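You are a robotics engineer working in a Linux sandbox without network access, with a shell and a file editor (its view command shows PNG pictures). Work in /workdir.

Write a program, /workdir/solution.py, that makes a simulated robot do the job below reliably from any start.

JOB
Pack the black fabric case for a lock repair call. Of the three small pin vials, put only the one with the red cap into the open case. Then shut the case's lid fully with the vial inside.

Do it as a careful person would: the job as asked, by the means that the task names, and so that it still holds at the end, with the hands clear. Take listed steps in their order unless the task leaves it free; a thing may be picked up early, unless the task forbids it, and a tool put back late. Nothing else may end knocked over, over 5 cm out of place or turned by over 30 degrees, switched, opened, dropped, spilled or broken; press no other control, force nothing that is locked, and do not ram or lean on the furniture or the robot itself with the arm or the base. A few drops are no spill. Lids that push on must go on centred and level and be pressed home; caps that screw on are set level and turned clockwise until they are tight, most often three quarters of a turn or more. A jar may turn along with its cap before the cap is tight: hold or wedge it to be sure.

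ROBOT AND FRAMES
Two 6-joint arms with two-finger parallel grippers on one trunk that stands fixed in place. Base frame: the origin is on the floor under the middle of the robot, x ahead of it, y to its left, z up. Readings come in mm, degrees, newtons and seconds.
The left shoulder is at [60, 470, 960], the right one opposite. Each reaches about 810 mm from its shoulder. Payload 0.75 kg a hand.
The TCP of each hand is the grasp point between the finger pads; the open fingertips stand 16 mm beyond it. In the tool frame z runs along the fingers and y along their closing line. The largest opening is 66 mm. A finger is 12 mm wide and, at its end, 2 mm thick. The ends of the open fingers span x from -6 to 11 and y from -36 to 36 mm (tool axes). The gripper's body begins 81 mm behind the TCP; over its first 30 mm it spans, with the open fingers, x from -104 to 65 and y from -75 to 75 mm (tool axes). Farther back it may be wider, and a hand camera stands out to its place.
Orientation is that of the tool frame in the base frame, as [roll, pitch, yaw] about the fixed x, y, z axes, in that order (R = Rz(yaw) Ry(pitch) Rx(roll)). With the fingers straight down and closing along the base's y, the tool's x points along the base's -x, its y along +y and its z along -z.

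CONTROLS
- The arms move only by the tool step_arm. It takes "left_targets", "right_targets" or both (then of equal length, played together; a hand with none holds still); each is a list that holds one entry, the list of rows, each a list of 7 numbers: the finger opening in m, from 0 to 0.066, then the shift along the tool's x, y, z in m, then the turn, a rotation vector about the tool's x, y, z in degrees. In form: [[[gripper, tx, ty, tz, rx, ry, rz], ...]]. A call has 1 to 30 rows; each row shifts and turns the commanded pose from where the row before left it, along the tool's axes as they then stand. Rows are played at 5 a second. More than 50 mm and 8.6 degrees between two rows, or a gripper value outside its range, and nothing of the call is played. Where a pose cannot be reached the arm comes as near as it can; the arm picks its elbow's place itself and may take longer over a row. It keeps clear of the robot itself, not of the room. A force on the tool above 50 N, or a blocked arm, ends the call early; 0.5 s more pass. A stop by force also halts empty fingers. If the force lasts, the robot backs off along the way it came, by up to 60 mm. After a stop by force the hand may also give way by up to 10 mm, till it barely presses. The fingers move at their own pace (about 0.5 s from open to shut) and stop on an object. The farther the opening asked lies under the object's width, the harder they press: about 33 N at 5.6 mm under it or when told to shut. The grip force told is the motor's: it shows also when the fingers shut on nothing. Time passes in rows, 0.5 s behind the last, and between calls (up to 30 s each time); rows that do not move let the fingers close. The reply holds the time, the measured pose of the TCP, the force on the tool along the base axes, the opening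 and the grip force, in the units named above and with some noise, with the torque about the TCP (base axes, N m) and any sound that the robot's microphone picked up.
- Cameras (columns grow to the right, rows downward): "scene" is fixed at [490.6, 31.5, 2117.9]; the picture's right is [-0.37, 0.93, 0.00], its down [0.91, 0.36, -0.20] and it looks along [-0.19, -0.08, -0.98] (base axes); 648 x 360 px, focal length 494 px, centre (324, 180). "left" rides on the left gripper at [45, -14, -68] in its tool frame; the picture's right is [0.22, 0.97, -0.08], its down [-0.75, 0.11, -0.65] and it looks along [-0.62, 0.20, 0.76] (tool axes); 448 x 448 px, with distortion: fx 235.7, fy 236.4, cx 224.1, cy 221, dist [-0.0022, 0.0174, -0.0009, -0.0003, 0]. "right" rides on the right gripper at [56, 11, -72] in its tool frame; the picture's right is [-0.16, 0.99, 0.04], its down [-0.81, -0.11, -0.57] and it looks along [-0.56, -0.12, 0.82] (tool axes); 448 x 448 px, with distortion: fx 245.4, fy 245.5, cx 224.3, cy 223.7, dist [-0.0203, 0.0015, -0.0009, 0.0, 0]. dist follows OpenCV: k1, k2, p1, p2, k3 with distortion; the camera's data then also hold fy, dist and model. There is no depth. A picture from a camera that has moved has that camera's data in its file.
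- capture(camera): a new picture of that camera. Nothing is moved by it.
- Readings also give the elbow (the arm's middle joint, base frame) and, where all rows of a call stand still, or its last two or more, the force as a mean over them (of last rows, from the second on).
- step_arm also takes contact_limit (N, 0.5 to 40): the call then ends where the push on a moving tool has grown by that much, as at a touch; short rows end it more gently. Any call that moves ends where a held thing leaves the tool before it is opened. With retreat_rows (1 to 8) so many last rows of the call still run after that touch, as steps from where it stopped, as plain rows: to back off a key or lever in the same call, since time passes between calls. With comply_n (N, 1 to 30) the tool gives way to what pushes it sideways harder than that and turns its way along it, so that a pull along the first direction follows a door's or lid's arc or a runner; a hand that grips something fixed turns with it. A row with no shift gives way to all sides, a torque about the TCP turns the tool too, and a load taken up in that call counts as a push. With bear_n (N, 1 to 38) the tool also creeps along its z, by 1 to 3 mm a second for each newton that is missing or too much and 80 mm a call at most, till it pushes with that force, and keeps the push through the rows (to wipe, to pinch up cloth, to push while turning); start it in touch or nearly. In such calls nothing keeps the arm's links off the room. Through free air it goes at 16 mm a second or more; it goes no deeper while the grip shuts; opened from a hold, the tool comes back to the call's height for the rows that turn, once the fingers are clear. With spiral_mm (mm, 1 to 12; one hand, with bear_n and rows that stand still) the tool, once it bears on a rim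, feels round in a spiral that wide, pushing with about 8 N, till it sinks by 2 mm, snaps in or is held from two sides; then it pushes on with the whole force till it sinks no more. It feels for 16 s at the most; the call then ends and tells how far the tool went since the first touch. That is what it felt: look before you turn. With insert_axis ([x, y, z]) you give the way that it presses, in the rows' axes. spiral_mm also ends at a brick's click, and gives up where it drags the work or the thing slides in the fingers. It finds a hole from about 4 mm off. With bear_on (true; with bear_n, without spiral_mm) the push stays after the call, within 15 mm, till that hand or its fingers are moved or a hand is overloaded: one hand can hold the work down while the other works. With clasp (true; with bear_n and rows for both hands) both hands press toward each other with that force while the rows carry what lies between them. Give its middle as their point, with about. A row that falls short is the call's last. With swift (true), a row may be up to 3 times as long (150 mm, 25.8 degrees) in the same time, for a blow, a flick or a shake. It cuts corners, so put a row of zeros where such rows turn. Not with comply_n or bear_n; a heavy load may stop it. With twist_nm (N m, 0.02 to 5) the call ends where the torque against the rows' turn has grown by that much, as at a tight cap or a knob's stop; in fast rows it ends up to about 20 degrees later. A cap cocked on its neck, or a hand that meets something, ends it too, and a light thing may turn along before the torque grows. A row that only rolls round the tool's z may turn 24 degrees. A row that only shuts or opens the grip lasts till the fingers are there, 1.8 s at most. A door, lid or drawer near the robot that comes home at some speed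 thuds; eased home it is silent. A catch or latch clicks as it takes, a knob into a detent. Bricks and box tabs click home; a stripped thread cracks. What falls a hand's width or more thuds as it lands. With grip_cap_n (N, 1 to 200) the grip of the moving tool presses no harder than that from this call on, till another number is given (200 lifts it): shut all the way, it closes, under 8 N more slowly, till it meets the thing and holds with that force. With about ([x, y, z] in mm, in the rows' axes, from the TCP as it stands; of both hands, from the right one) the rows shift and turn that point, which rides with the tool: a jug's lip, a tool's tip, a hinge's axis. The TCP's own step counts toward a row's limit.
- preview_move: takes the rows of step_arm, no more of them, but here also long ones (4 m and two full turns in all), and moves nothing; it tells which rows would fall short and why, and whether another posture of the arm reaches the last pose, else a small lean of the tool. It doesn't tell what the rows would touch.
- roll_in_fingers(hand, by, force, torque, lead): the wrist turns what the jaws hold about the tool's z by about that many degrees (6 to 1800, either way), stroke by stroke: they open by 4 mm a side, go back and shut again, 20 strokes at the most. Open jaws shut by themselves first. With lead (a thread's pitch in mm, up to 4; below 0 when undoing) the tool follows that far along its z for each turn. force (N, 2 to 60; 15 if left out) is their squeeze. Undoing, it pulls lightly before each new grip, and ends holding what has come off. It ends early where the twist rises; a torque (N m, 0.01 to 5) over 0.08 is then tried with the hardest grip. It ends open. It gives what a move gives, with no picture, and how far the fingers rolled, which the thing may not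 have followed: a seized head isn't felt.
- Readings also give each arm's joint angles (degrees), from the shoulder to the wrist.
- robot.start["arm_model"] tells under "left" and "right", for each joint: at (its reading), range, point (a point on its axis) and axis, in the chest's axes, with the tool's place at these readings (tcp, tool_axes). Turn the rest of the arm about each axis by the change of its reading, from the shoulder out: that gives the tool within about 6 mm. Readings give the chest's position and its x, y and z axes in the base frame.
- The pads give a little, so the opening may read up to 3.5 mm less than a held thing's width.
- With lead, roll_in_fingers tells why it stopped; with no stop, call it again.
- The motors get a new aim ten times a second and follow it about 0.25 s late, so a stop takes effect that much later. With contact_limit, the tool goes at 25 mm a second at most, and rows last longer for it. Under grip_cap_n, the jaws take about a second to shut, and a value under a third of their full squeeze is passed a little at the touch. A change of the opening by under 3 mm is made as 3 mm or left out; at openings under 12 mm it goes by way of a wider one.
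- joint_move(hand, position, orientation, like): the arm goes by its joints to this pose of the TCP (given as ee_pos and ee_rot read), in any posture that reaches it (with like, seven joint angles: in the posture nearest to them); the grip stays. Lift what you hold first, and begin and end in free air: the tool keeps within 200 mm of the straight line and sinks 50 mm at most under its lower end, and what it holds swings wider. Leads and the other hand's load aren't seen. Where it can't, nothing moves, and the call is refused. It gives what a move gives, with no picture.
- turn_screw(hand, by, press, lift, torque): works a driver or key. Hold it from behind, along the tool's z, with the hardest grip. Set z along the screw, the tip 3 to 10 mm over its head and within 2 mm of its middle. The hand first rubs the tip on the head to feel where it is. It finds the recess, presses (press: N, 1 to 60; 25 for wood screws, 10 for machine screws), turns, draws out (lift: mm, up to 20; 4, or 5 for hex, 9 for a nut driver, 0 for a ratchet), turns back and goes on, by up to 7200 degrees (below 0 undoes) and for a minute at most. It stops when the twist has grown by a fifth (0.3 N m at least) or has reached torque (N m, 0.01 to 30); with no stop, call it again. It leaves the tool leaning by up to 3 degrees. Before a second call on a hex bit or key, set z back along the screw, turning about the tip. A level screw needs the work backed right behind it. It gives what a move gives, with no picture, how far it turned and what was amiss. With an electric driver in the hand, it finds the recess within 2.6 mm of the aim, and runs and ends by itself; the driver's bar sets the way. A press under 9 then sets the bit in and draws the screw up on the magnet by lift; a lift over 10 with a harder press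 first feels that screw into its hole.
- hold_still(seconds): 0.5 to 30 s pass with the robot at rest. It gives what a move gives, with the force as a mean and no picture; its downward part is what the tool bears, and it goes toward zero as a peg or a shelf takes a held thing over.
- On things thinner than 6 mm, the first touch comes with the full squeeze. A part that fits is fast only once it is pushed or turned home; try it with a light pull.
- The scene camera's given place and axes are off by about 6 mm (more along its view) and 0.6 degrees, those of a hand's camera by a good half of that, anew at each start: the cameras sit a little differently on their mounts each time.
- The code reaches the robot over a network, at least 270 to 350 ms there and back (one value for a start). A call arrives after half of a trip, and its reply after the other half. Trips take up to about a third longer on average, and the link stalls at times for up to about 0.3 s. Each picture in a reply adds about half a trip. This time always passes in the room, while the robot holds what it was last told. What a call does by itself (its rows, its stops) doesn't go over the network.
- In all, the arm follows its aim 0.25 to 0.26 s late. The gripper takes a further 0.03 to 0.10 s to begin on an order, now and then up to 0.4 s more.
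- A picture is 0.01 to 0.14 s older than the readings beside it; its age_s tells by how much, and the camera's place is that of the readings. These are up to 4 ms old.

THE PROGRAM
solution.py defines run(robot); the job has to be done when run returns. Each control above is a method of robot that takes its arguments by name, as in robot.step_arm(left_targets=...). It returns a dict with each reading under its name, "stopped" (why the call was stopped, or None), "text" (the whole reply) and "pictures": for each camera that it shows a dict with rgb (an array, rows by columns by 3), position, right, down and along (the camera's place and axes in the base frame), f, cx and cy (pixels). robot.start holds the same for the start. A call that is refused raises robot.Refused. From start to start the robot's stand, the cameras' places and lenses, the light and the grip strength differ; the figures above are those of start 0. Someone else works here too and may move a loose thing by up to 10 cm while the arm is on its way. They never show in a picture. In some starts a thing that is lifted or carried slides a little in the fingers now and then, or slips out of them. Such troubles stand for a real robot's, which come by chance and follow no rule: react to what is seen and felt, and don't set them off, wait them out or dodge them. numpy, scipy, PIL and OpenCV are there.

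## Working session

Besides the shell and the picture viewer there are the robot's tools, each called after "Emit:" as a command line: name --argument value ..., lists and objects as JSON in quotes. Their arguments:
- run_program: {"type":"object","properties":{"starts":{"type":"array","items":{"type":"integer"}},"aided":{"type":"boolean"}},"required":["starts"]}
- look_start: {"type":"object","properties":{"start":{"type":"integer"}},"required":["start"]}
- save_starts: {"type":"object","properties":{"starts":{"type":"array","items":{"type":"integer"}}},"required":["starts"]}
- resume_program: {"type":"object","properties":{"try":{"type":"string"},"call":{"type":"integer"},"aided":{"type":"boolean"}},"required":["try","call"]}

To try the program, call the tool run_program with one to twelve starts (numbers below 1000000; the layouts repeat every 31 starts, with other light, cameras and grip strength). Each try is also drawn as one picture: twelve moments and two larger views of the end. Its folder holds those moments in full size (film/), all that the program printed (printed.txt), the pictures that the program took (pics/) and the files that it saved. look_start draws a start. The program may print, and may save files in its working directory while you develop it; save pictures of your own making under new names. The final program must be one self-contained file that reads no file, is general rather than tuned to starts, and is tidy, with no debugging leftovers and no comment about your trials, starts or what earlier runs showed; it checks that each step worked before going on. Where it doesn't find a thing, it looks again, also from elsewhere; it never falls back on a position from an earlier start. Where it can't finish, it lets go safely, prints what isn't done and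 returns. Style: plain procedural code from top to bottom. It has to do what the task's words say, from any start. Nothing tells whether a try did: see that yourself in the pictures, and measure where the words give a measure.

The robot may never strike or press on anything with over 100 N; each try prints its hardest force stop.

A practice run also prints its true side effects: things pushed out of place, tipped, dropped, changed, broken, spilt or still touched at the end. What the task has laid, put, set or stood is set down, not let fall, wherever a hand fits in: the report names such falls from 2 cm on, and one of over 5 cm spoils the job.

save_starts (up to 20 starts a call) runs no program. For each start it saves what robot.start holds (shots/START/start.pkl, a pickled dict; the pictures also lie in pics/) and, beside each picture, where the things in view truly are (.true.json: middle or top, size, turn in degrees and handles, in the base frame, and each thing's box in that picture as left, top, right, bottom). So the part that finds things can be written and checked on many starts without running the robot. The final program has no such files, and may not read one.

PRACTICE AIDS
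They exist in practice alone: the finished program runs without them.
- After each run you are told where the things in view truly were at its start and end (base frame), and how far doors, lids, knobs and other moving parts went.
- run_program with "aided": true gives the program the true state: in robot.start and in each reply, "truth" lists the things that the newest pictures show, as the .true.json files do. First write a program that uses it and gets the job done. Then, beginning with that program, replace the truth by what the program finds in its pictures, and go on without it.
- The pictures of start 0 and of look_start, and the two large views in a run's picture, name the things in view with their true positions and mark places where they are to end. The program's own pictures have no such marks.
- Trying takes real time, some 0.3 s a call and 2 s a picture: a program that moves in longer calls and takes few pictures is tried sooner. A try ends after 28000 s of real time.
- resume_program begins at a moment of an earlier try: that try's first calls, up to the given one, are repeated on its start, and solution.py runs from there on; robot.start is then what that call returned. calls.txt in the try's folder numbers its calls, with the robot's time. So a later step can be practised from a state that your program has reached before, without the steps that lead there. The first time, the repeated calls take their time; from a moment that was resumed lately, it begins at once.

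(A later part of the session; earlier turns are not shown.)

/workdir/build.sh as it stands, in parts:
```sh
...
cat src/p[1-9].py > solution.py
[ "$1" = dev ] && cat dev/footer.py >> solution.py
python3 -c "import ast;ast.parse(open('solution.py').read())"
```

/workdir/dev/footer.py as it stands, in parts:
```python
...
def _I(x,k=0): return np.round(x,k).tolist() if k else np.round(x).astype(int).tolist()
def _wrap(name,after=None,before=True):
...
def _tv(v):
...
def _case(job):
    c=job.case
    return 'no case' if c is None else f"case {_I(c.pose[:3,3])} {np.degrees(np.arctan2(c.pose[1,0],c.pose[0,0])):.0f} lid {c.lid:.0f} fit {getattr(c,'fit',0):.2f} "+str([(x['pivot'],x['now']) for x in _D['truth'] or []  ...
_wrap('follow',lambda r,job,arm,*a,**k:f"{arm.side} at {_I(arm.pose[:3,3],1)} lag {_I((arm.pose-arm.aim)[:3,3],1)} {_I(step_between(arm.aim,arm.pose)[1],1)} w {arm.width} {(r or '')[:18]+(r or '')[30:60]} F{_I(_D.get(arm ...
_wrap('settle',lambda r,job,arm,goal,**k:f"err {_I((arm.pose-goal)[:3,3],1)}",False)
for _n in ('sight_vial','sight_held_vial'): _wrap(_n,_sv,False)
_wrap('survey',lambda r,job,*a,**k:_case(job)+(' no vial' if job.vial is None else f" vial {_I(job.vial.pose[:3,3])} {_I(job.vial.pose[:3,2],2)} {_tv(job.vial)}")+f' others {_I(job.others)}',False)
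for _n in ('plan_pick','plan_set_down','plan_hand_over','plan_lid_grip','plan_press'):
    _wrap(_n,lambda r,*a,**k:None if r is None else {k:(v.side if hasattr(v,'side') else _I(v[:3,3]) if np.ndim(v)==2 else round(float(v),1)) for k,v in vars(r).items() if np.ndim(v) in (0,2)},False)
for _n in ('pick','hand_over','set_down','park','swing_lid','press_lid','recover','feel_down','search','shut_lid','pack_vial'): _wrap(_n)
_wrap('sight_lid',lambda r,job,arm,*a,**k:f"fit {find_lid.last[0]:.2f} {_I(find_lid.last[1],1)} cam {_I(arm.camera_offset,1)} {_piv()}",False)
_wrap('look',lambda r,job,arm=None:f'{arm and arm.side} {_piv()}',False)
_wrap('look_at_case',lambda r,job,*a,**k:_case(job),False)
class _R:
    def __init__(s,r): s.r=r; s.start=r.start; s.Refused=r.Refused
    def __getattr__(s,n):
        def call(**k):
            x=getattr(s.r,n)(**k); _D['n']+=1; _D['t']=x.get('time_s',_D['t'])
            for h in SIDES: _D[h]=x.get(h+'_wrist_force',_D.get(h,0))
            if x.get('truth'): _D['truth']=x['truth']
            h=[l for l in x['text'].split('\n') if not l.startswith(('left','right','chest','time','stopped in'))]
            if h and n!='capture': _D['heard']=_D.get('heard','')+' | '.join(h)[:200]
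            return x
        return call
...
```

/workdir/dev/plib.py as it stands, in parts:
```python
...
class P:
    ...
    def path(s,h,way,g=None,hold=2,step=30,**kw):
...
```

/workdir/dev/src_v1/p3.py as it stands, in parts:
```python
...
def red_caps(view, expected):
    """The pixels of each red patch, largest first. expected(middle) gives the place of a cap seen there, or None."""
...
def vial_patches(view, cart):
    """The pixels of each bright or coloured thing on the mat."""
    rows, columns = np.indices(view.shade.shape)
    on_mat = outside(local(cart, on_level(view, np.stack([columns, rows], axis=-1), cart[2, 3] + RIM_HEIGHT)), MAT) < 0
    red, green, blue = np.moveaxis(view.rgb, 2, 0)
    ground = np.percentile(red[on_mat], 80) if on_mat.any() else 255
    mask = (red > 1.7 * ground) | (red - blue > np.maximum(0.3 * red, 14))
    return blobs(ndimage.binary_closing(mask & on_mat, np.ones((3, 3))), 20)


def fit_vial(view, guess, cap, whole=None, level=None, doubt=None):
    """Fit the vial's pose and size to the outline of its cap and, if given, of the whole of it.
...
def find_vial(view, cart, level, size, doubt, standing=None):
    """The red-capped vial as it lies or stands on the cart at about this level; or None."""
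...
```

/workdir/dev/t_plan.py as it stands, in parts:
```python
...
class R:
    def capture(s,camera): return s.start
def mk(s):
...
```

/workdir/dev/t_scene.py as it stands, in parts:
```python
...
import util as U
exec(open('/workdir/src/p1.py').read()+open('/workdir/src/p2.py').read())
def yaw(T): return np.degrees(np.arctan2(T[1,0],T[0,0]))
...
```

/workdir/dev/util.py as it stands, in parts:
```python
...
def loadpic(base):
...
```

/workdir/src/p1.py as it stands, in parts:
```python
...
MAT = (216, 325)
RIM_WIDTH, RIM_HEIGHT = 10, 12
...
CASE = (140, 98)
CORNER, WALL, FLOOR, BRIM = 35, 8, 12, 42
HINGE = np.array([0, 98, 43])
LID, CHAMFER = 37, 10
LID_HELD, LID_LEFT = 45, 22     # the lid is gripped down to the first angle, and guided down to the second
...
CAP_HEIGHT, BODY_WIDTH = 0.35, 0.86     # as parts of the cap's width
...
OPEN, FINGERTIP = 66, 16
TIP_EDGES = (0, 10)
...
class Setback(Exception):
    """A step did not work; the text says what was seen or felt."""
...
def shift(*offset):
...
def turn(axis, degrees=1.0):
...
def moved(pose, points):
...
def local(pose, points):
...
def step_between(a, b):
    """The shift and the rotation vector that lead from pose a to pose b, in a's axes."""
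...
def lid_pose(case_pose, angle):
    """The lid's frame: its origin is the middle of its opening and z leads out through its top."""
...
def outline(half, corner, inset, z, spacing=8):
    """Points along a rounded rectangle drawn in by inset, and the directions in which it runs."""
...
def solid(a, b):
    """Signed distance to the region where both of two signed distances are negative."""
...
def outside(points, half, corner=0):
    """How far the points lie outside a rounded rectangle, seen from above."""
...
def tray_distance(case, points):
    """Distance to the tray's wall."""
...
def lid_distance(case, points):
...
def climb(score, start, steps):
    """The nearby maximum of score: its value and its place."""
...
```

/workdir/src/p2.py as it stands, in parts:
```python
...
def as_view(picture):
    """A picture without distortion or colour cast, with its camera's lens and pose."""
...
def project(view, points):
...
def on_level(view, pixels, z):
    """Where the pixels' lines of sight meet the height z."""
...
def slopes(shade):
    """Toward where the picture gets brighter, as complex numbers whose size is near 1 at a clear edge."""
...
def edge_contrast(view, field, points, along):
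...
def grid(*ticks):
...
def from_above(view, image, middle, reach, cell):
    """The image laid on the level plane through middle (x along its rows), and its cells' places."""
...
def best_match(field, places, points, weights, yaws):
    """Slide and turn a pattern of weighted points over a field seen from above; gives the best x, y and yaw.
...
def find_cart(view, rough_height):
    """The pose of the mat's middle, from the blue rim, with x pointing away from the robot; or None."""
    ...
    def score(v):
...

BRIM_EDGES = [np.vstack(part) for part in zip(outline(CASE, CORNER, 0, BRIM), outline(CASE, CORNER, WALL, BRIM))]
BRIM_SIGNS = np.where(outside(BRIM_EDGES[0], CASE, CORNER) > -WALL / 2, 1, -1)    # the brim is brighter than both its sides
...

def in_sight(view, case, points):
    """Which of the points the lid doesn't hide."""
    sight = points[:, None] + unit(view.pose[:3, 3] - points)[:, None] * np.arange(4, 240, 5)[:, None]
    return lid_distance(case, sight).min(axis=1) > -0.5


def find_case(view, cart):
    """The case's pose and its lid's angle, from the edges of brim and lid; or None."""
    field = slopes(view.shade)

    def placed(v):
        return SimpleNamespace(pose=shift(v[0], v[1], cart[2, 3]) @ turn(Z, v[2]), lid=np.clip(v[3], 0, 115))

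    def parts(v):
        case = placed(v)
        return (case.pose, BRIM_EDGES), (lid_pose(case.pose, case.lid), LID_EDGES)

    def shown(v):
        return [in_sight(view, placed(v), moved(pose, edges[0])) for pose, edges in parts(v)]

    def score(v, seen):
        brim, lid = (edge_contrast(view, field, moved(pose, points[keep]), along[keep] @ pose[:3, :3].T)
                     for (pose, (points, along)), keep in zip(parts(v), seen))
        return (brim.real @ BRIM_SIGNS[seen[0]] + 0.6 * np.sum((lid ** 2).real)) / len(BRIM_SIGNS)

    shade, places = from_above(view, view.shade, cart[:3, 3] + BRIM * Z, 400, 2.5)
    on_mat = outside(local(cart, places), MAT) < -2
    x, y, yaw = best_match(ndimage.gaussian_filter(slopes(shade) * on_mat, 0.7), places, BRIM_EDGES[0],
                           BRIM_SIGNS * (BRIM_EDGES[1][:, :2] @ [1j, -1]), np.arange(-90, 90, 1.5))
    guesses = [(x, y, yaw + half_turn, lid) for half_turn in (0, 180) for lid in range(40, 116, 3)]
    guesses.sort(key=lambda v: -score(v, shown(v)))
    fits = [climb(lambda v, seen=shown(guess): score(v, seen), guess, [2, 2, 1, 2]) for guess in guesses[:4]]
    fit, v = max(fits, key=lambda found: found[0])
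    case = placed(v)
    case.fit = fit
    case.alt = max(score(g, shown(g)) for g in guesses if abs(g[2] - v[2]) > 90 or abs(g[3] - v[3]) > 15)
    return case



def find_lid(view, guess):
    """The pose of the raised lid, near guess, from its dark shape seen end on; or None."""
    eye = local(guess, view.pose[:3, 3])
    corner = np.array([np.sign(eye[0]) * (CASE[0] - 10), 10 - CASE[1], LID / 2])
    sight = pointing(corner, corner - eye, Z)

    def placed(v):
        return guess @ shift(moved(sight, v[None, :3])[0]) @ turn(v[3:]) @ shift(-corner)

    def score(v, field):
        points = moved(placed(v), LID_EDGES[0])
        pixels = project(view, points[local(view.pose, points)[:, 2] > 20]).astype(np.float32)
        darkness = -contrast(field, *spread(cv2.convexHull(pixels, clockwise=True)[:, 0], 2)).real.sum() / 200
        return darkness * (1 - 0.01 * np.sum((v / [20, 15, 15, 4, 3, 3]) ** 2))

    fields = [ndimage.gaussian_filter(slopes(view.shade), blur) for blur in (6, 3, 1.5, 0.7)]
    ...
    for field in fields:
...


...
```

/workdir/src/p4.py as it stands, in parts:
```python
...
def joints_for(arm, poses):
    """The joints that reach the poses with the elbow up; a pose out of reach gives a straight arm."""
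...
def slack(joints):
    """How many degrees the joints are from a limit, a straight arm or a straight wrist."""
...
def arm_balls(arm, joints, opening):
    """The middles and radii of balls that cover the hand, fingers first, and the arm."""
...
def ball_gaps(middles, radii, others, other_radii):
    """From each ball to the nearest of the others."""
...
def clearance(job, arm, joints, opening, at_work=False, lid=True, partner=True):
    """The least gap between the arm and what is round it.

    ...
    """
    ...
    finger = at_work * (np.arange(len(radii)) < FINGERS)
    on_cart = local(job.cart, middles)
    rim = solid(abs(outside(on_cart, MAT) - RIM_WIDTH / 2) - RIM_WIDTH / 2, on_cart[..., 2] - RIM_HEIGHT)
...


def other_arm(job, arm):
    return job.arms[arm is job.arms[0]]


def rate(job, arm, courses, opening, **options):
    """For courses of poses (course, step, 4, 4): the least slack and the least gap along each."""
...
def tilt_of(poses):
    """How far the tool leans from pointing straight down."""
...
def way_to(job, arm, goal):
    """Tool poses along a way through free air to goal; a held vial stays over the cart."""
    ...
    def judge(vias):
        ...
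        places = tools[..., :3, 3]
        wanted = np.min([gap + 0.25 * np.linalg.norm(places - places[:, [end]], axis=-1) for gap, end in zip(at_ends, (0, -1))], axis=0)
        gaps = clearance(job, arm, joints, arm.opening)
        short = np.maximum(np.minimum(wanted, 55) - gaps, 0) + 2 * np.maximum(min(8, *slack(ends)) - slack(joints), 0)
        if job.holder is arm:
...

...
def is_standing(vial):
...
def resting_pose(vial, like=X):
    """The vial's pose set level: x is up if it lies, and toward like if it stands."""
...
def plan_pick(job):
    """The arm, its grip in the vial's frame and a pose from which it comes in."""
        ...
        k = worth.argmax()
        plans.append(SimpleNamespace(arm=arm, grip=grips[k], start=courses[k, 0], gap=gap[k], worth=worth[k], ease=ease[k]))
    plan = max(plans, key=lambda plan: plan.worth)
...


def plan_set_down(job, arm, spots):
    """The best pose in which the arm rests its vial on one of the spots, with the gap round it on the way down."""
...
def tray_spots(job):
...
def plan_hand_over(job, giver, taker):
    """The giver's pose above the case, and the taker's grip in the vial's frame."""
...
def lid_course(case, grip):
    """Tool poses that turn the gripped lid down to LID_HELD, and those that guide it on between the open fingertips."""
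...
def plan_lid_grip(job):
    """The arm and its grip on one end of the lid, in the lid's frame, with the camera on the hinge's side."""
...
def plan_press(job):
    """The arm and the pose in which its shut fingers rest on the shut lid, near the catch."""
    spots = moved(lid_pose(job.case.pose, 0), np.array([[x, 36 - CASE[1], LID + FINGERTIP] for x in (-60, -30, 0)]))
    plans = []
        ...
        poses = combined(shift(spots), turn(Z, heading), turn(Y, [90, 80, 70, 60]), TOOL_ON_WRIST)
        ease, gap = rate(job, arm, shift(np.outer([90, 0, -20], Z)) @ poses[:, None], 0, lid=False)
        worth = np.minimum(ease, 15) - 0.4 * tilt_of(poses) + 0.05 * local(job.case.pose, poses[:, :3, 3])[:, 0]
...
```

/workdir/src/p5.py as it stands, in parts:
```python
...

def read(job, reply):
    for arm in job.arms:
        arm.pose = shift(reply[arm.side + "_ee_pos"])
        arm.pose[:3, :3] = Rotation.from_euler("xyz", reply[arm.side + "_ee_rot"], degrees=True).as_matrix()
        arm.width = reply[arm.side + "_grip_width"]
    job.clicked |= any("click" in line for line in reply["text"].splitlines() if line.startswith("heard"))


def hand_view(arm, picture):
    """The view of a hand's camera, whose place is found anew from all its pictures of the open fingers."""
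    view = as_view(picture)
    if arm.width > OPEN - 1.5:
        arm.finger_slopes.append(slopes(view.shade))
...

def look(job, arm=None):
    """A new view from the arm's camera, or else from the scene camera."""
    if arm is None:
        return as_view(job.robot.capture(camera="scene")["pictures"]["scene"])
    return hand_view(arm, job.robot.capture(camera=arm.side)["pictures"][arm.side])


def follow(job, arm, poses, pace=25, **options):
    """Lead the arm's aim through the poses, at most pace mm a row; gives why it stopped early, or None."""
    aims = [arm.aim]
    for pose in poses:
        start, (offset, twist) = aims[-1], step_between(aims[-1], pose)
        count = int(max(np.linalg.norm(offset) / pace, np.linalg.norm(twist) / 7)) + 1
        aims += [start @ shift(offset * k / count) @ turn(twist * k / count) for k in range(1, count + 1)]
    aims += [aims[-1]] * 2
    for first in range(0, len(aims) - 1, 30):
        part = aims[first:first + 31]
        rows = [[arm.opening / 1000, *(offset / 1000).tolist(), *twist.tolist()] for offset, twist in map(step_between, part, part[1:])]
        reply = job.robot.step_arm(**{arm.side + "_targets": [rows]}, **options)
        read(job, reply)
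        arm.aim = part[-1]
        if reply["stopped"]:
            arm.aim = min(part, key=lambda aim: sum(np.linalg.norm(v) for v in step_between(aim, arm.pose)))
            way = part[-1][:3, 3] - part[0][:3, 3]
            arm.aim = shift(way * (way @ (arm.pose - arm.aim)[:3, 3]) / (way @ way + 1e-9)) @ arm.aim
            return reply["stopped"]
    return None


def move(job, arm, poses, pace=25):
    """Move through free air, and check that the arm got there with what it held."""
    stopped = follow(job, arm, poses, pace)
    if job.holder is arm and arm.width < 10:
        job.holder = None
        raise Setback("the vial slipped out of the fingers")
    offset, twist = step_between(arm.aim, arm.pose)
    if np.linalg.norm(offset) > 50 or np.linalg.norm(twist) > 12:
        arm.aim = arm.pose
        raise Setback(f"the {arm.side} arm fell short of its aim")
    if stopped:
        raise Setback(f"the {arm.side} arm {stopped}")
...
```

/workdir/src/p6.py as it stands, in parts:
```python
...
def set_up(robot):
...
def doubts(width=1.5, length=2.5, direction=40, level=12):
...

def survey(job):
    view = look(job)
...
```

View /workdir/z.png

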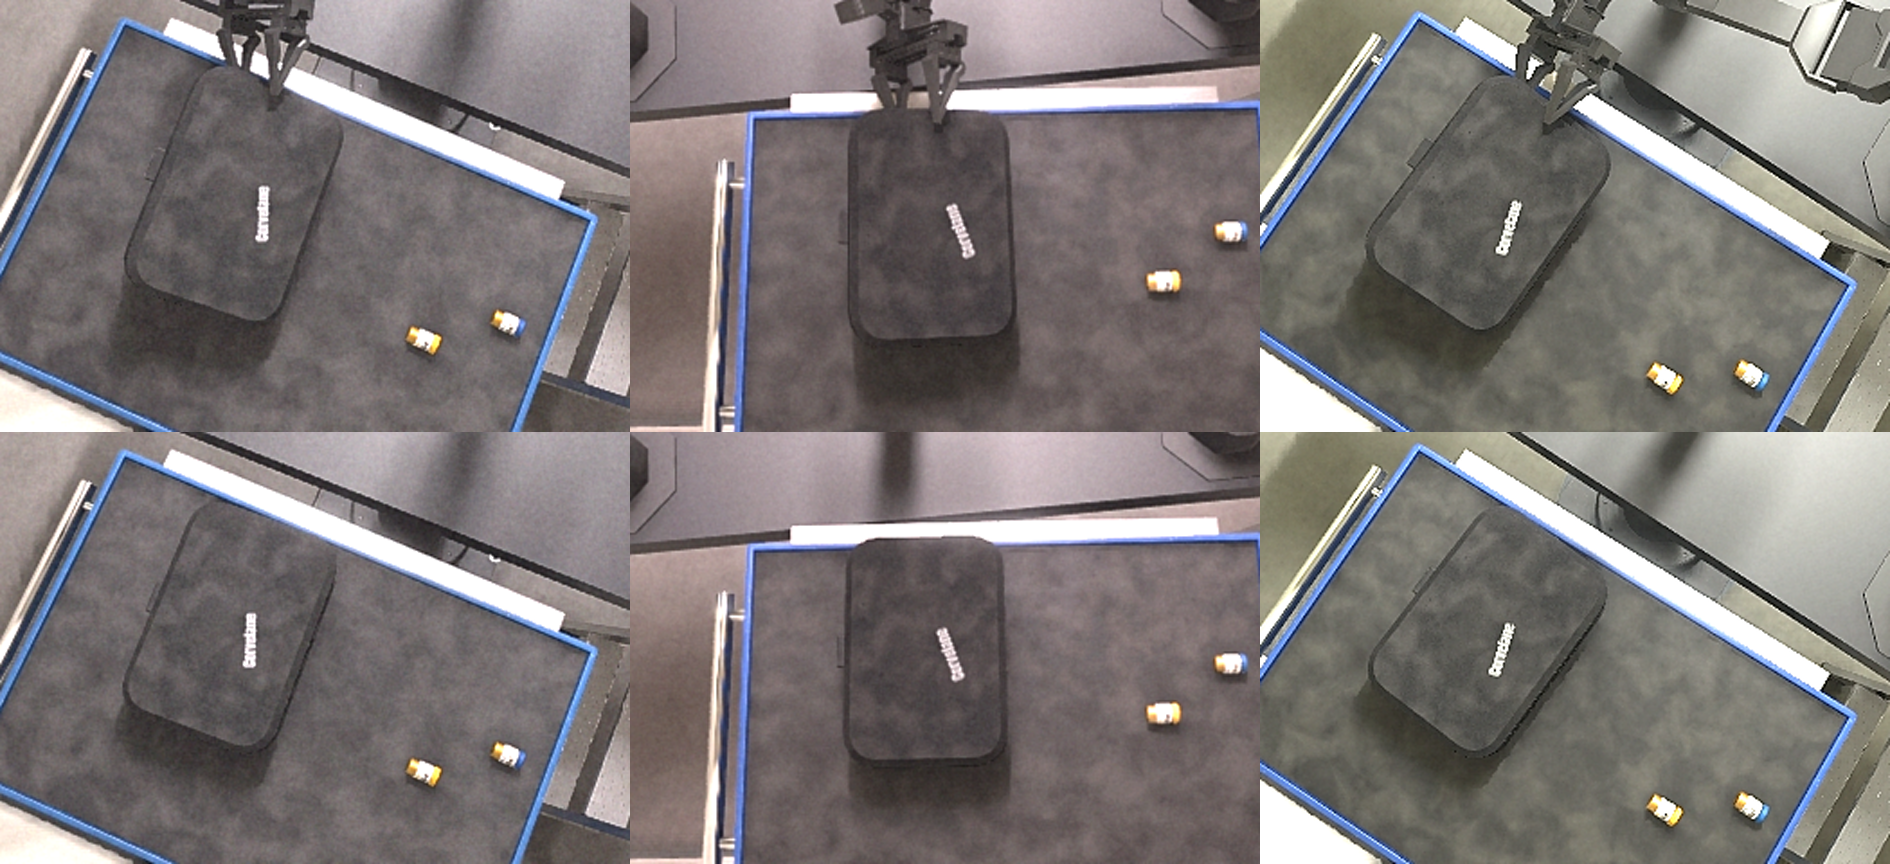

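```bash
cd /workdir; python3 - <<'E'
def sub(f,a,b,n=1):
    s=open(f).read(); assert a in s,(f,a); open(f,'w').write(s.replace(a,b,n))
def between(f,a,b,new):
    s=open(f).read(); i=s.index(a); j=s.index(b,i) if b else len(s); open(f,'w').write(s[:i]+new+s[j:])
sub('src/p2.py','''def find_case(view, cart):
    """The case's pose and its lid's angle, from the edges of brim and lid; or None."""''','''def find_case(view, cart, last=None):
    """The case's pose and its lid's angle, from the edges of brim and lid; or None.

    A shut case looks alike from both ends, so it is only sought if last tells how it stood.
    """''')
between('src/p2.py','    shade, places = from_above(view, view.shade','def find_lid','''    def matched(edges, signs, yaws):
        shade, places = from_above(view, view.shade, cart[:3, 3] + edges[0][0, 2] * Z, 400, 2.5)
        level_field = ndimage.gaussian_filter(slopes(shade) * (outside(local(cart, places), MAT) < -2), 0.7)
        return best_match(level_field, places, edges[0], signs * (edges[1][:, :2] @ [1j, -1]), yaws)

    x, y, yaw = matched(BRIM_EDGES, BRIM_SIGNS, np.arange(-90, 90, 1.5))
    guesses = [(x, y, yaw + half_turn, lid) for half_turn in (0, 180) for lid in range(40, 116, 3)]
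    guesses = sorted(guesses, key=lambda v: -score(v, shown(v)))[:4]
    if last is not None:
        yaw = np.degrees(np.arctan2(last.pose[1, 0], last.pose[0, 0]))
        guesses += [(*last.pose[:2, 3], yaw, lid) for lid in (last.lid, 20, 35, 50)]
        guesses.append((*matched(outline(CASE, CORNER, CHAMFER, HINGE[2] + LID), 1, yaw + np.arange(-30, 31, 1.5)), 2))
    fits = [climb(lambda v, seen=shown(guess): score(v, seen), guess, [2, 2, 1, 2]) for guess in guesses]
    fit, v = max(fits, key=lambda found: found[0])
    find_case.last = fit, [round(f[0], 2) for f in fits]
    return placed(v) if fit > 0.3 else None


''')
sub('src/p3.py','''    on_mat = outside(local(cart, on_level(view, np.stack([columns, rows], axis=-1), cart[2, 3] + RIM_HEIGHT)), MAT) < 0
''','''    inset = -outside(local(cart, on_level(view, np.stack([columns, rows], axis=-1), cart[2, 3] + RIM_HEIGHT)), MAT)
    on_mat = inset > 0
''')
sub('src/p3.py','(red - blue > np.maximum(0.3 * red, 14))\n','(red - blue > np.maximum(0.3 * red, 14)) | (blue - red > np.maximum(0.4 * blue, 20)) & (inset > 12)\n')
between('src/p4.py','    on_cart = local(job.cart, middles)','def other_arm','''    gaps = [np.full(middles.shape[:-1], 500.0)]
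    if job.cart is not None:
        on_cart = local(job.cart, middles)
        rim = solid(abs(outside(on_cart, MAT) - RIM_WIDTH / 2) - RIM_WIDTH / 2, on_cart[..., 2] - RIM_HEIGHT)
        beyond = MAT[0] + 40 - on_cart[..., 0] + 1000 * (abs(on_cart[..., 1]) > 2 * MAT[1])
        gaps += [on_cart[..., 2] + 15 + 100 * finger, rim + 10, beyond]
    if job.case is not None:
        gaps.append(tray_distance(job.case, middles))
        if lid:
            gaps.append(lid_distance(job.case, middles))
    if len(job.others):
        gaps.append(ball_gaps(middles, 0, job.others, 22))
    if partner:
        other = other_arm(job, arm)
        gaps.append(ball_gaps(middles, 0, *arm_balls(other, joints_for(other, other.pose), other.opening)))
    return (np.min(gaps, axis=0) - radii + 10 * finger).min(axis=-1)


''')
sub('src/p4.py','''        wanted = np.min([gap + 0.25 * np.linalg.norm(places - places[:, [end]], axis=-1) for gap, end in zip(at_ends, (0, -1))], axis=0)
''','''        from_ends = np.linalg.norm(places[..., None, :] - places[:, None, [0, -1]], axis=-1)
        wanted_gap, wanted_slack = (at_ends + 0.25 * from_ends).min(axis=-1), (slack(ends) + 0.1 * from_ends).min(axis=-1)
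''')
sub('src/p4.py','np.maximum(np.minimum(wanted, 55) - gaps, 0) + 2 * np.maximum(min(8, *slack(ends)) - slack(joints), 0)','np.maximum(np.minimum(wanted_gap, 55) - gaps, 0) + 2 * np.maximum(np.minimum(wanted_slack, 10) - slack(joints), 0)')
sub('src/p4.py','''    """The arm and the pose in which its shut fingers rest on the shut lid, near the catch."""
    spots = moved(lid_pose(job.case.pose, 0), np.array([[x, 36 - CASE[1], LID + FINGERTIP] for x in (-60, -30, 0)]))''','''    """The arm and the pose in which its shut fingers rest on the lid, near the catch."""
    spots = moved(lid_pose(job.case.pose, job.case.lid), np.array([[x, 36 - CASE[1], LID] for x in (-60, -30, 0)])) + FINGERTIP * Z''')
sub('src/p4.py','np.outer([90, 0, -20], Z)','np.outer([70, 0, -30], Z)')
between('src/p5.py','def read','def hand_view','''def read(job, reply):
    """Take over the readings of a reply, and listen for the lid's catch."""
    for arm in job.arms:
        if arm.side + "_ee_pos" in reply:
            arm.pose = shift(reply[arm.side + "_ee_pos"])
            arm.pose[:3, :3] = Rotation.from_euler("xyz", reply[arm.side + "_ee_rot"], degrees=True).as_matrix()
            arm.width = reply[arm.side + "_grip_width"]
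    job.clicked |= any("click" in line for line in reply["text"].splitlines() if line.startswith("heard"))
    return reply


''')
between('src/p5.py','def look',None,'''def look(job, arm=None):
    """A new view from the arm's camera, or else from the scene camera."""
    camera = "scene" if arm is None else arm.side
    picture = read(job, job.robot.capture(camera=camera))["pictures"][camera]
    return as_view(picture) if arm is None else hand_view(arm, picture)


def play(job, arm, aims, **options):
    """One call that leads the arm through the aims; checks that it ran to its end and that no vial was lost."""
    steps = map(step_between, [arm.aim] + aims, aims)
    rows = [[arm.opening / 1000, *(offset / 1000).tolist(), *twist.tolist()] for offset, twist in steps]
    reply = read(job, job.robot.step_arm(**{arm.side + "_targets": [rows]}, **options))
    offset, twist = step_between(aims[-1], arm.pose)
    astray = not options and (np.linalg.norm(offset) > 50 or np.linalg.norm(twist) > 12)
    trouble = reply["stopped"] or (("out of reach" in reply["text"] or astray) and "fell short of its aim")
    arm.aim = arm.pose if trouble else aims[-1]
    if job.holder is not None and job.holder.width < 10:
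        job.holder = None
        raise Setback("the vial slipped out of the fingers")
    if trouble:
        raise Setback(f"the {arm.side} arm {trouble}")


def move(job, arm, poses, pace=25):
    """Lead the arm's aim through the poses, at most pace mm a row."""
    aims = [arm.aim]
    for pose in poses:
        start, (offset, twist) = aims[-1], step_between(aims[-1], pose)
        count = int(max(np.linalg.norm(offset) / pace, np.linalg.norm(twist) / 7)) + 1
        aims += [start @ shift(offset * k / count) @ turn(twist * k / count) for k in range(1, count + 1)]
    aims += [aims[-1]] * 2
    for first in range(1, len(aims), 30):
        play(job, arm, aims[first:first + 30])


def travel(job, arm, goal):
    move(job, arm, way_to(job, arm, goal)[1:], pace=35)


def settle(job, arm, goal, within=2.5):
    """Bring the measured pose to goal, which is near: the soft joints come to rest off their aim."""
    for _ in range(6):
        error = goal[:3, 3] - arm.pose[:3, 3]
        twist = step_between(arm.pose, goal)[1]
        twist *= np.linalg.norm(twist) > 3
        if np.linalg.norm(error) < within and not twist.any():
            return
        move(job, arm, [shift(error) @ arm.aim @ turn(twist)], pace=10)


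def set_fingers(job, arm, opening):
    arm.opening = opening
    move(job, arm, [arm.aim])


def bear_down(job, arm, force, lowest):
    """Creep straight down until the tool rests on something with that force, which has to be above lowest."""
    for _ in range(15):
        height = arm.pose[2, 3]
        play(job, arm, [arm.aim] * 10, bear_n=force, insert_axis=(-arm.pose[2, :3]).tolist())
        arm.aim = shift((arm.pose[2, 3] - arm.aim[2, 3]) * Z) @ arm.aim
        if height - arm.pose[2, 3] < 1.5:
            return
        if arm.pose[2, 3] < lowest:
            break
    raise Setback(f"the {arm.side} hand came to no rest on its way down")


def is_parked(arm):
    return np.linalg.norm((arm.pose - arm.home)[:3, 3]) < 40


def park(job, arm):
    if not is_parked(arm):
        travel(job, arm, arm.home)


def draw_back(job, arm):
    """Open an empty hand and take it out of the way; a hand that holds the vial stays over the cart."""
    if is_parked(arm):
        return
    if arm is not job.holder:
        set_fingers(job, arm, OPEN)
    steps = np.outer([20, 40, 60], Z)
    courses = np.array([arm.aim @ shift(-steps), shift(steps) @ arm.aim])
    ease, gap = rate(job, arm, courses, arm.opening)
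    if clearance(job, arm, joints_for(arm, arm.pose), arm.opening) < 45 and ease.max() > 0:
        move(job, arm, courses[(gap + [5, 0]).argmax()], pace=12)
    if arm is not job.holder:
        park(job, arm)

''')
between('src/p6.py','def survey',None,'''def search(job, find, name):
    """What find makes of the scene camera's view, or else of the views of the hands, held high."""
    for _ in range(2):
        found = find(look(job))
        if found is not None:
            return found
    for arm in job.arms:
        if arm is job.holder:
            continue
        for inward, ahead in ((-15, 0), (25, 0), (60, 0), (60, 120), (25, 120)):
            swung = shift(arm.shoulder) @ turn(Z, -inward * np.sign(arm.shoulder[1])) @ shift(-arm.shoulder)
            travel(job, arm, swung @ shift(ahead, 0, 150) @ arm.home @ turn(Y, 25))
            found = find(look(job, arm))
            if found is not None:
                break
        park(job, arm)
        if found is not None:
            return found
    raise Setback(f"no camera shows {name}")


def locate_case(job):
    if job.cart is None:
        job.cart = search(job, lambda view: find_cart(view, job.arms[0].shoulder[2]), "the cart")
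    job.case = search(job, lambda view: find_case(view, job.cart, job.case), "the case")


def locate_vials(job):
    view = look(job)
    job.others = np.array([on_level(view, patch.mean(axis=0), job.cart[2, 3] + 15) for patch in vial_patches(view, job.cart)])
    job.vial = search(job, lambda view: find_vial(view, job.cart, job.cart[2, 3], job.size, doubts()), "the red-capped vial")
    job.others = np.array([place for place in job.others if distance(place, job.vial.pose[:3, 3]) > 30])


def distance(a, b):
    """The distance between two places as seen from above."""
    return np.linalg.norm((a - b)[:2])


def vial_is_in_case(job):
    return outside(local(job.case.pose, job.vial.pose[:3, 3]), CASE, CORNER) < -WALL


def check_case_unmoved(job):
    last, job.case = job.case, find_case(look(job), job.cart, job.case) or job.case
    if distance(job.case.pose[:3, 3], last.pose[:3, 3]) > 15:
        raise Setback("the case is no longer where it was")


def sight_vial(job, arm, level, doubt, near=None):
    vial = find_vial(look(job, arm), job.cart, level, job.size, doubt, is_standing(job.vial))
    if vial is None:
        raise Setback("the hand's camera doesn't show the vial")
    if near is not None and distance(vial.pose[:3, 3], near.pose[:3, 3]) > 20:
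        raise Setback("the vial is no longer where it was")
    return vial


def reach_for_vial(job, level):
    """Bring a hand over the vial; gives the plan and the vial as that hand sees it."""
    for _ in range(3):
        plan = plan_pick(job)
        park(job, other_arm(job, plan.arm))
        set_fingers(job, plan.arm, OPEN)
        travel(job, plan.arm, plan.start)
        vial = sight_vial(job, plan.arm, level, doubts())
        if distance(vial.pose[:3, 3], job.vial.pose[:3, 3]) < 40 and vial.pose[:3, 2] @ job.vial.pose[:3, 2] > 0.9:
            return plan, vial
        job.vial = vial
    raise Setback("the vial is no longer where it was")


def pick(job):
    level = job.cart[2, 3] + FLOOR * vial_is_in_case(job)
    plan, vial = reach_for_vial(job, level)
    arm = plan.arm
    settle(job, arm, resting_pose(vial) @ plan.grip @ shift(-38 * Z), within=4)
    vial = sight_vial(job, arm, level, doubts(), near=vial)
    settle(job, arm, shift(18 * Z) @ resting_pose(vial) @ plan.grip, within=4)
    bottom = vial.pose[2, 3] - (vial.length if is_standing(vial) else vial.width) / 2
    bear_down(job, arm, 3, bottom + FINGERTIP - 25)
    level = moved(arm.pose, np.array([[x, 0, FINGERTIP] for x in TIP_EDGES]))[:, 2].min() - 1
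    if level > bottom + 18:
        raise Setback("a finger came down on something above the mat")
    for _ in range(3):
        vial = sight_vial(job, arm, level, doubts(level=1.5), near=vial)
        grasp = shift(1.5 * Z) @ resting_pose(vial) @ plan.grip
        if np.linalg.norm((grasp - arm.pose)[:3, 3]) < 3.5:
            break
        settle(job, arm, grasp)
    set_fingers(job, arm, 0)
    if abs(arm.width - (vial.length if abs(plan.grip[2, 1]) > 0.9 else vial.width)) > 8:
        raise Setback("the fingers missed the vial")
    job.holder, job.grip, job.vial, job.size = arm, plan.grip, vial, vial
    move(job, arm, [shift(15 * Z) @ arm.aim, shift((plan.start - plan.pose)[:3, 3]) @ arm.aim], pace=12)


def sight_held_vial(job, taker, guess):
    view = look(job, taker)
    head = guess.pose[:3, 3] + guess.pose[:3, 2] * (guess.length - CAP_HEIGHT * guess.width) / 2
    reach = 80 * view.lens[0, 0] / local(view.pose, head)[2]
    caps = red_caps(view, lambda pixel: head if np.linalg.norm(pixel - project(view, head)) < reach else None)
    if not caps:
        raise Setback("the other hand's camera doesn't show the red cap")
    return fit_vial(view, guess, caps[0], doubt=doubts(0.01, 0.01, 4))


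def hand_over(job):
    """Pass the vial to the other hand, where the raised lid keeps the first out of the tray."""
    giver = job.holder
    taker = other_arm(job, giver)
    plan = plan_hand_over(job, giver, taker)
    travel(job, giver, plan.offer)
    vial = SimpleNamespace(pose=giver.pose @ np.linalg.inv(job.grip), width=job.vial.width, length=job.vial.length)
    set_fingers(job, taker, OPEN)
    travel(job, taker, vial.pose @ plan.grip @ shift(-85 * Z))
    for back in (50, 20, 0, 0):
        seen = sight_held_vial(job, taker, vial)
        vial.pose = shift((seen.pose - vial.pose)[:3, 3]) @ vial.pose
        settle(job, taker, vial.pose @ plan.grip @ shift(-back * Z), within=3)
    set_fingers(job, taker, 0)
    if abs(taker.width - (vial.length if abs(plan.grip[2, 1]) > 0.9 else vial.width)) > 8:
        raise Setback("the other hand missed the vial")
    job.holder, job.grip = taker, plan.grip
    set_fingers(job, giver, OPEN)
    move(job, giver, [giver.aim @ shift(-70 * Z)], pace=12)
    park(job, giver)


def set_down(job, plan):
    arm = job.holder
    travel(job, arm, shift(75 * Z) @ plan.pose)
    check_case_unmoved(job)
    settle(job, arm, shift(50 * Z) @ plan.pose, within=8)
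    bear_down(job, arm, 3, plan.pose[2, 3] - 50)
    move(job, arm, [shift(5 * Z) @ arm.aim])
    job.holder = None
    set_fingers(job, arm, min(arm.width + 16, OPEN))
    move(job, arm, [shift(75 * Z) @ arm.aim], pace=12)
    park(job, arm)


def pack_vial(job):
    locate_case(job)
    if job.holder is None:
        locate_vials(job)
        if vial_is_in_case(job):
            return
        pick(job)
    plan = plan_set_down(job, job.holder, tray_spots(job))
    if plan is None or plan.gap < 25:
        hand_over(job)
        plan = plan_set_down(job, job.holder, tray_spots(job))
    if plan is None:
        raise Setback("the hand cannot get into the case")
    set_down(job, plan)
    locate_case(job)
    locate_vials(job)
    if not vial_is_in_case(job):
        raise Setback("the vial is not in the case")


def sight_lid(job, arm, guess):
    lid = find_lid(look(job, arm), guess)
    if lid is None:
        raise Setback("the hand's camera doesn't show the lid")
    return lid


def swing_lid(job):
    """Grip the lid by one end, so that the light case cannot slide away, and ease it down."""
    plan = plan_lid_grip(job)
    arm, lid = plan.arm, lid_pose(job.case.pose, job.case.lid)
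    expected = lid @ plan.grip
    set_fingers(job, arm, OPEN)
    travel(job, arm, plan.start)
    check_case_unmoved(job)
    for back in (55, 45):
        lid = sight_lid(job, arm, lid)
        settle(job, arm, lid @ plan.grip @ shift(-back * Z), within=3)
    settle(job, arm, lid @ plan.grip, within=4)
    set_fingers(job, arm, 0)
    if abs(arm.width - LID) > 8:
        raise Setback("the fingers missed the lid")
    offset, twist = shift((arm.aim - expected)[:3, 3]), turn(step_between(expected, arm.aim)[1])
    gripped, guided = (offset @ poses @ twist for poses in lid_course(job.case, plan.grip))
    job.clicked = False
    move(job, arm, gripped[1:], pace=6)
    job.case.lid = LID_LEFT
    set_fingers(job, arm, OPEN)
    move(job, arm, guided, pace=5)
    park(job, arm)


def press_lid(job):
    plan = plan_press(job)
    arm = plan.arm
    set_fingers(job, arm, 0)
    travel(job, arm, shift(70 * Z) @ plan.pose)
    check_case_unmoved(job)
    settle(job, arm, shift(50 * Z) @ plan.pose, within=8)
    for force in (4, 15, 26, 38):
        bear_down(job, arm, force, job.cart[2, 3] + HINGE[2] + LID - 25)
        if job.clicked:
            break
    move(job, arm, [shift(70 * Z) @ arm.aim], pace=12)
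    job.case.lid = 0
    park(job, arm)


def shut_lid(job):
    locate_case(job)
    if job.case.lid > 35:
        swing_lid(job)
        locate_case(job)
    if job.case.lid > 35:
        raise Setback("the lid still stands open")
    if not job.clicked:
        press_lid(job)
    if not job.clicked:
        raise Setback("the lid's catch has not clicked")


def put_back(job):
    """Rest a vial that cannot be packed on a free part of the mat."""
    if job.holder is not None:
        spots = moved(job.cart, grid([-130, -60, 10], np.arange(-240, 241, 60), [0]))
        plan = plan_set_down(job, job.holder, spots[outside(local(job.case.pose, spots), CASE) > 40])
        if plan is None:
            raise Setback("there is no free place for the vial")
        set_down(job, plan)


def persist(job, step, tries):
    """Run the step until it works, drawing the hands back after each setback; tells whether it did."""
    for _ in range(tries):
        try:
            step(job)
            return True
        except (Setback, job.robot.Refused) as trouble:
            print(f"Setback: {trouble}.")
        for arm in sorted(job.arms, key=lambda arm: arm is job.holder):
            try:
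                draw_back(job, arm)
            except (Setback, job.robot.Refused) as trouble:
                print(f"Setback while drawing back: {trouble}.")
    return False


def run(robot):
    job = set_up(robot)
    if not persist(job, pack_vial, 8):
        persist(job, put_back, 3)
        print("Not done: the red-capped vial is not in the case, and the lid is still open.")
    elif not persist(job, shut_lid, 5):
        print("Not done: the red-capped vial is in the case, but the lid has not clicked shut.")
    else:
        print("Done: the red-capped vial is in the case, and the lid has clicked shut.")
''')
sub('src/p4.py','grip=grips[k], start=courses[k, 0], gap','grip=grips[k], pose=held[k], start=courses[k, 0], gap')
f='dev/footer.py'
between(f,"_wrap('follow'","_wrap('settle'",'''_wrap('move',lambda r,job,arm,*a,**k:f"{arm.side[0]} {_I(arm.pose[:3,3],1)} lag {_I((arm.pose-arm.aim)[:3,3])} w {arm.width} F{_I(_D.get(arm.side,0))} {_D.pop('heard','')}",False)
_wrap('bear_down',lambda r,job,arm,f,low:f"{arm.side[0]} {f}N {_I(arm.pose[:3,3],1)} tilt {tilt_of(arm.pose):.0f} low {low:.0f} w {arm.width} F{_I(_D.get(arm.side,0))} {_D.pop('heard','')}",False)
''')
between(f,"_wrap('survey'","for _n in ('plan_pick'",'''_wrap('locate_vials',lambda r,job:f"vial {_I(job.vial.pose[:3,3])} {_I(job.vial.pose[:3,2],2)} {_tv(job.vial)} others {_I(job.others)}",False)
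for _n in ('locate_case','check_case_unmoved'): _wrap(_n,lambda r,job:_case(job),False)
''')
sub(f,"fit {getattr(c,'fit',0):.2f} ","fit {find_case.last[0]:.2f} ")
sub(f,"'recover','feel_down','search','shut_lid','pack_vial'","'draw_back','put_back','shut_lid','pack_vial'")
between(f,"_wrap('look',","class _R","")
sub(f,"if not l.startswith(('left','right','chest','time','stopped in'))","if not l.startswith(('left_','right_','left joints','right joints','chest','time'))")
sub('dev/t_plan.py','survey(job)','locate_case(job); locate_vials(job)')
sub('dev/t_plan.py','def capture(s,camera): return s.start','def capture(s,camera): return s.start')
E
cat > dev/t_shut.py <<'E'
import sys,glob,time; sys.path.insert(0,'/workdir/dev')
import util as U
exec(''.join(open(f'/workdir/src/p{i}.py').read() for i in (1,2,3)))
for d in sys.argv[1:]:
    fs=sorted(glob.glob(f'/workdir/runs/{d}/pics/*scene.png')); case=None
    for f in fs[1:]:
        v=as_view(U.loadpic(f[:-4]))
        if case is None: cart=find_cart(v,960)
        t=time.time(); c=find_case(v,cart,case); case=case or c
        print(d,f[-13:-10],c and (c.pose[:2,3].round(),round(np.degrees(np.arctan2(c.pose[1,0],c.pose[0,0]))),round(c.lid)),np.round(find_case.last[1],2),round(time.time()-t,1))
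E
python3 dev/t_shut.py 008_start0 008_start1 008_start24; python3 - <<'E'
import sys; sys.path.insert(0,'/workdir/dev')
from t_plan import *
print([(s,len(j.others)) for s in range(40) for j in [mk(s)] if len(j.others)!=2])
E
```

```text
008_start0 001 (array([ 431., -151.]), -2, 111) [1.04 0.91 1.04 0.85] 0.3
008_start0 064 (array([ 431., -151.]), -2, 111) [1.05 1.05 0.92 0.87 1.05 0.37 0.33 0.27 0.38] 0.4
008_start0 084 (array([ 428., -147.]), -177, 109) [0.65 0.61 0.63 0.52 0.42 0.34 0.36 0.16 0.51] 0.4
008_start0 090 (array([ 427., -162.]), -178, 104) [0.52 0.53 0.53 0.52 0.23 0.42 0.49 0.23 0.51] 0.4
008_start1 001 (array([413.,   2.]), -4, 110) [0.91 0.91 0.8  0.91] 0.3
008_start1 038 (array([413.,   2.]), -4, 110) [0.9  0.92 0.79 0.92 0.92 0.29 0.24 0.25 0.12] 0.4
008_start1 060 (array([407.,  14.]), 177, 109) [0.38 0.37 0.37 0.38 0.21 0.23 0.19 0.17 0.37] 0.4
008_start1 066 (array([388.,  -9.]), 175, 111) [0.51 0.51 0.46 0.51 0.17 0.44 0.2  0.15 0.13] 0.5
008_start24 001 (array([447., -20.]), 2, 110) [1.17 1.17 1.01 1.04] 0.3
008_start24 036 (array([448., -21.]), 2, 111) [1.17 1.02 1.05 1.17 1.17 0.32 0.36 0.37 0.3 ] 0.4
008_start24 057 (array([451., -31.]), 178, 106) [0.64 0.64 0.64 0.58 0.45 0.21 0.33 0.25 0.15] 0.4
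008_start24 063 (array([443., -43.]), -3, 101) [0.61 0.61 0.61 0.53 0.22 0.33 0.22 0.14 0.54] 0.4
008_start24 083 (array([443., -43.]), -3, 101) [0.6  0.54 0.6  0.53 0.23 0.34 0.2  0.14 0.54] 0.4
[(5, 3)]
```

```bash
cd /workdir; python3 - <<'E'
def sub(f,a,b,n=1):
    s=open(f).read(); assert a in s,(f,a); open(f,'w').write(s.replace(a,b,n))
def between(f,a,b,new):
    s=open(f).read(); i=s.index(a); j=s.index(b,i) if b else len(s); open(f,'w').write(s[:i]+new+s[j:])
between('src/p2.py','BRIM_EDGES =','def in_sight','''def edges(*outlines):
    """Points, directions and signs of outlines (inset, z, sign) of the case; +1 is brighter inside, -1 darker."""
    parts = [(*outline(CASE, CORNER, inset, z), sign) for inset, z, sign in outlines]
    return SimpleNamespace(points=np.vstack([part[0] for part in parts]), along=np.vstack([part[1] for part in parts]),
                           signs=np.concatenate([np.full(len(part[0]), part[2]) for part in parts]))


# From above, the tray's brim is a bright ring and the lid's chamfer a dark one.
BRIM_EDGES = edges((0, BRIM, 1), (WALL, BRIM, -1))
LID_EDGES = edges((0, 0, 0), (WALL, 0, 0), (0, LID - CHAMFER, -1), (CHAMFER, LID, 1))


''')
between('src/p2.py','    def shown(v)','    fits = [climb','''    def shown(v):
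        return [in_sight(view, placed(v), moved(pose, part.points)) for pose, part in parts(v)]

    def score(v, seen):
        brim, lid = (edge_contrast(view, field, moved(pose, part.points), part.along @ pose[:3, :3].T) * keep
                     for (pose, part), keep in zip(parts(v), seen))
        upward = max(np.cos(np.radians(placed(v).lid)), 0)
        return (brim.real @ BRIM_EDGES.signs + upward * lid.real @ LID_EDGES.signs + 0.6 * np.sum(lid ** 2).real) / len(brim)

    def matched(part, height, yaws):
        shade, places = from_above(view, view.shade, cart[:3, 3] + height * Z, 400, 2.5)
        level_field = ndimage.gaussian_filter(slopes(shade) * (outside(local(cart, places), MAT) < -2), 0.7)
        return best_match(level_field, places, part.points, part.signs * (part.along[:, :2] @ [1j, -1]), yaws)

    x, y, yaw = matched(BRIM_EDGES, BRIM, np.arange(-90, 90, 1.5))
    guesses = [(x, y, yaw + half_turn, lid) for half_turn in (0, 180) for lid in range(40, 116, 3)]
    guesses = sorted(guesses, key=lambda v: -score(v, shown(v)))[:4]
    if last is not None:
        yaw = np.degrees(np.arctan2(last.pose[1, 0], last.pose[0, 0]))
        guesses += [(*last.pose[:2, 3], yaw, lid) for lid in (last.lid, 20, 35, 50)]
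        guesses.append((*matched(LID_EDGES, HINGE[2] + LID - CHAMFER / 2, yaw + np.arange(-30, 31, 1.5)), 2))
''')
sub('src/p2.py','moved(placed(v), LID_EDGES[0])','moved(placed(v), LID_EDGES.points)')
sub('dev/t_lid.py','LID_EDGES[0]','LID_EDGES.points',9)
E
python3 dev/t_shut.py 008_start0 008_start1 008_start24 006_start29 006_start18; sed -i 's/case.fit/find_case.last[0]/; s/c.fit/find_case.last[0]/' dev/t_scene.py; cat dev/t_scene.py | cut -c1-220
```

```text
008_start0 001 (array([ 431., -151.]), -2, 111) [1.04 0.91 1.04 0.85] 0.3
008_start0 064 (array([ 431., -151.]), -2, 111) [1.05 1.05 0.92 0.87 1.05 0.77 0.67 0.35 0.73] 0.5
008_start0 084 (array([ 433., -147.]), 2, 19) [0.65 0.61 0.63 0.52 0.42 0.82 0.44 0.21 0.61] 0.5
008_start0 090 (array([ 432., -148.]), 2, 12) [0.52 0.53 0.53 0.52 0.23 0.97 0.44 0.26 0.87] 0.5
008_start1 001 (array([413.,   2.]), -4, 110) [0.91 0.91 0.8  0.91] 0.3
008_start1 038 (array([413.,   2.]), -4, 110) [0.9  0.92 0.79 0.92 0.92 0.72 0.16 0.21 0.63] 0.5
008_start1 060 (array([414.,   3.]), -4, 8) [0.38 0.37 0.37 0.38 0.21 1.06 0.25 0.19 1.05] 0.5
008_start1 066 (array([402.,  -0.]), -4, 0) [0.51 0.51 0.47 0.51 0.17 0.33 0.2  0.19 1.08] 0.5
008_start24 001 (array([447., -20.]), 2, 110) [1.17 1.17 1.01 1.04] 0.3
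008_start24 036 (array([448., -21.]), 2, 111) [1.17 1.02 1.05 1.17 1.17 0.92 0.48 0.53 0.89] 0.4
008_start24 057 (array([450., -30.]), -2, 18) [0.64 0.64 0.64 0.58 0.45 0.63 0.41 0.19 0.97] 0.5
008_start24 063 (array([444., -30.]), -2, 12) [0.61 0.61 0.61 0.53 0.22 0.97 0.28 0.14 0.96] 0.5
008_start24 083 (array([445., -31.]), -3, 1) [0.6  0.54 0.6  0.53 0.23 0.96 0.29 0.16 0.97] 0.5
006_start29 012 (array([ 495., -161.]), -6, 111) [0.85 0.89 0.87 0.92] 0.3
006_start29 018 (array([ 484., -188.]), -12, 92) [0.72 0.59 0.56 0.59 0.34 0.35 0.22 0.03 0.69] 0.5
006_start29 021 (array([669., 151.]), -4, 75) [0.57 0.37 0.37 0.54 0.17 0.44 0.05 0.07 0.23] 0.5
006_start18 011 (array([ 419., -686.]), -42, 109) [1.05 1.05 0.95 0.91] 0.3
006_start18 017 (array([ 416., -686.]), -44, 84) [0.59 0.6  0.53 0.53 0.38 0.44 0.3  0.35 0.46] 0.4
006_start18 020 (array([ 439., -883.]), 135, 77) [0.66 0.65 0.46 0.4  0.21 0.23 0.11 0.05 0.43] 0.5
import sys,time; sys.path.insert(0,'/workdir/dev')
import util as U
exec(open('/workdir/src/p1.py').read()+open('/workdir/src/p2.py').read())
def yaw(T): return np.degrees(np.arctan2(T[1,0],T[0,0]))
if __name__=='__main__':
  E=[]
  for s in map(int,sys.argv[1:]) if sys.argv[1:] else range(40):
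    T=U.truth(s); v=as_view(U.loadpic(f'/workdir/shots/{s}/pics/000_scene')); t=time.time()
    cart=find_cart(v,960); t1=time.time(); case=find_case(v,cart); t2=time.time()
    tc=shift(T['C'])@turn(Z,T['yaw'])
    print(s,'cart',np.round(local(tc,cart[:3,3])),round(yaw(cart)-T['yaw'],1),'case',np.round(local(tc,case.pose[:3,3])),round(yaw(case.pose)-T['yaw'],1),'lid',round(case.lid-T['lid'],1),'rel',np.round(local(case.pose,ca
```

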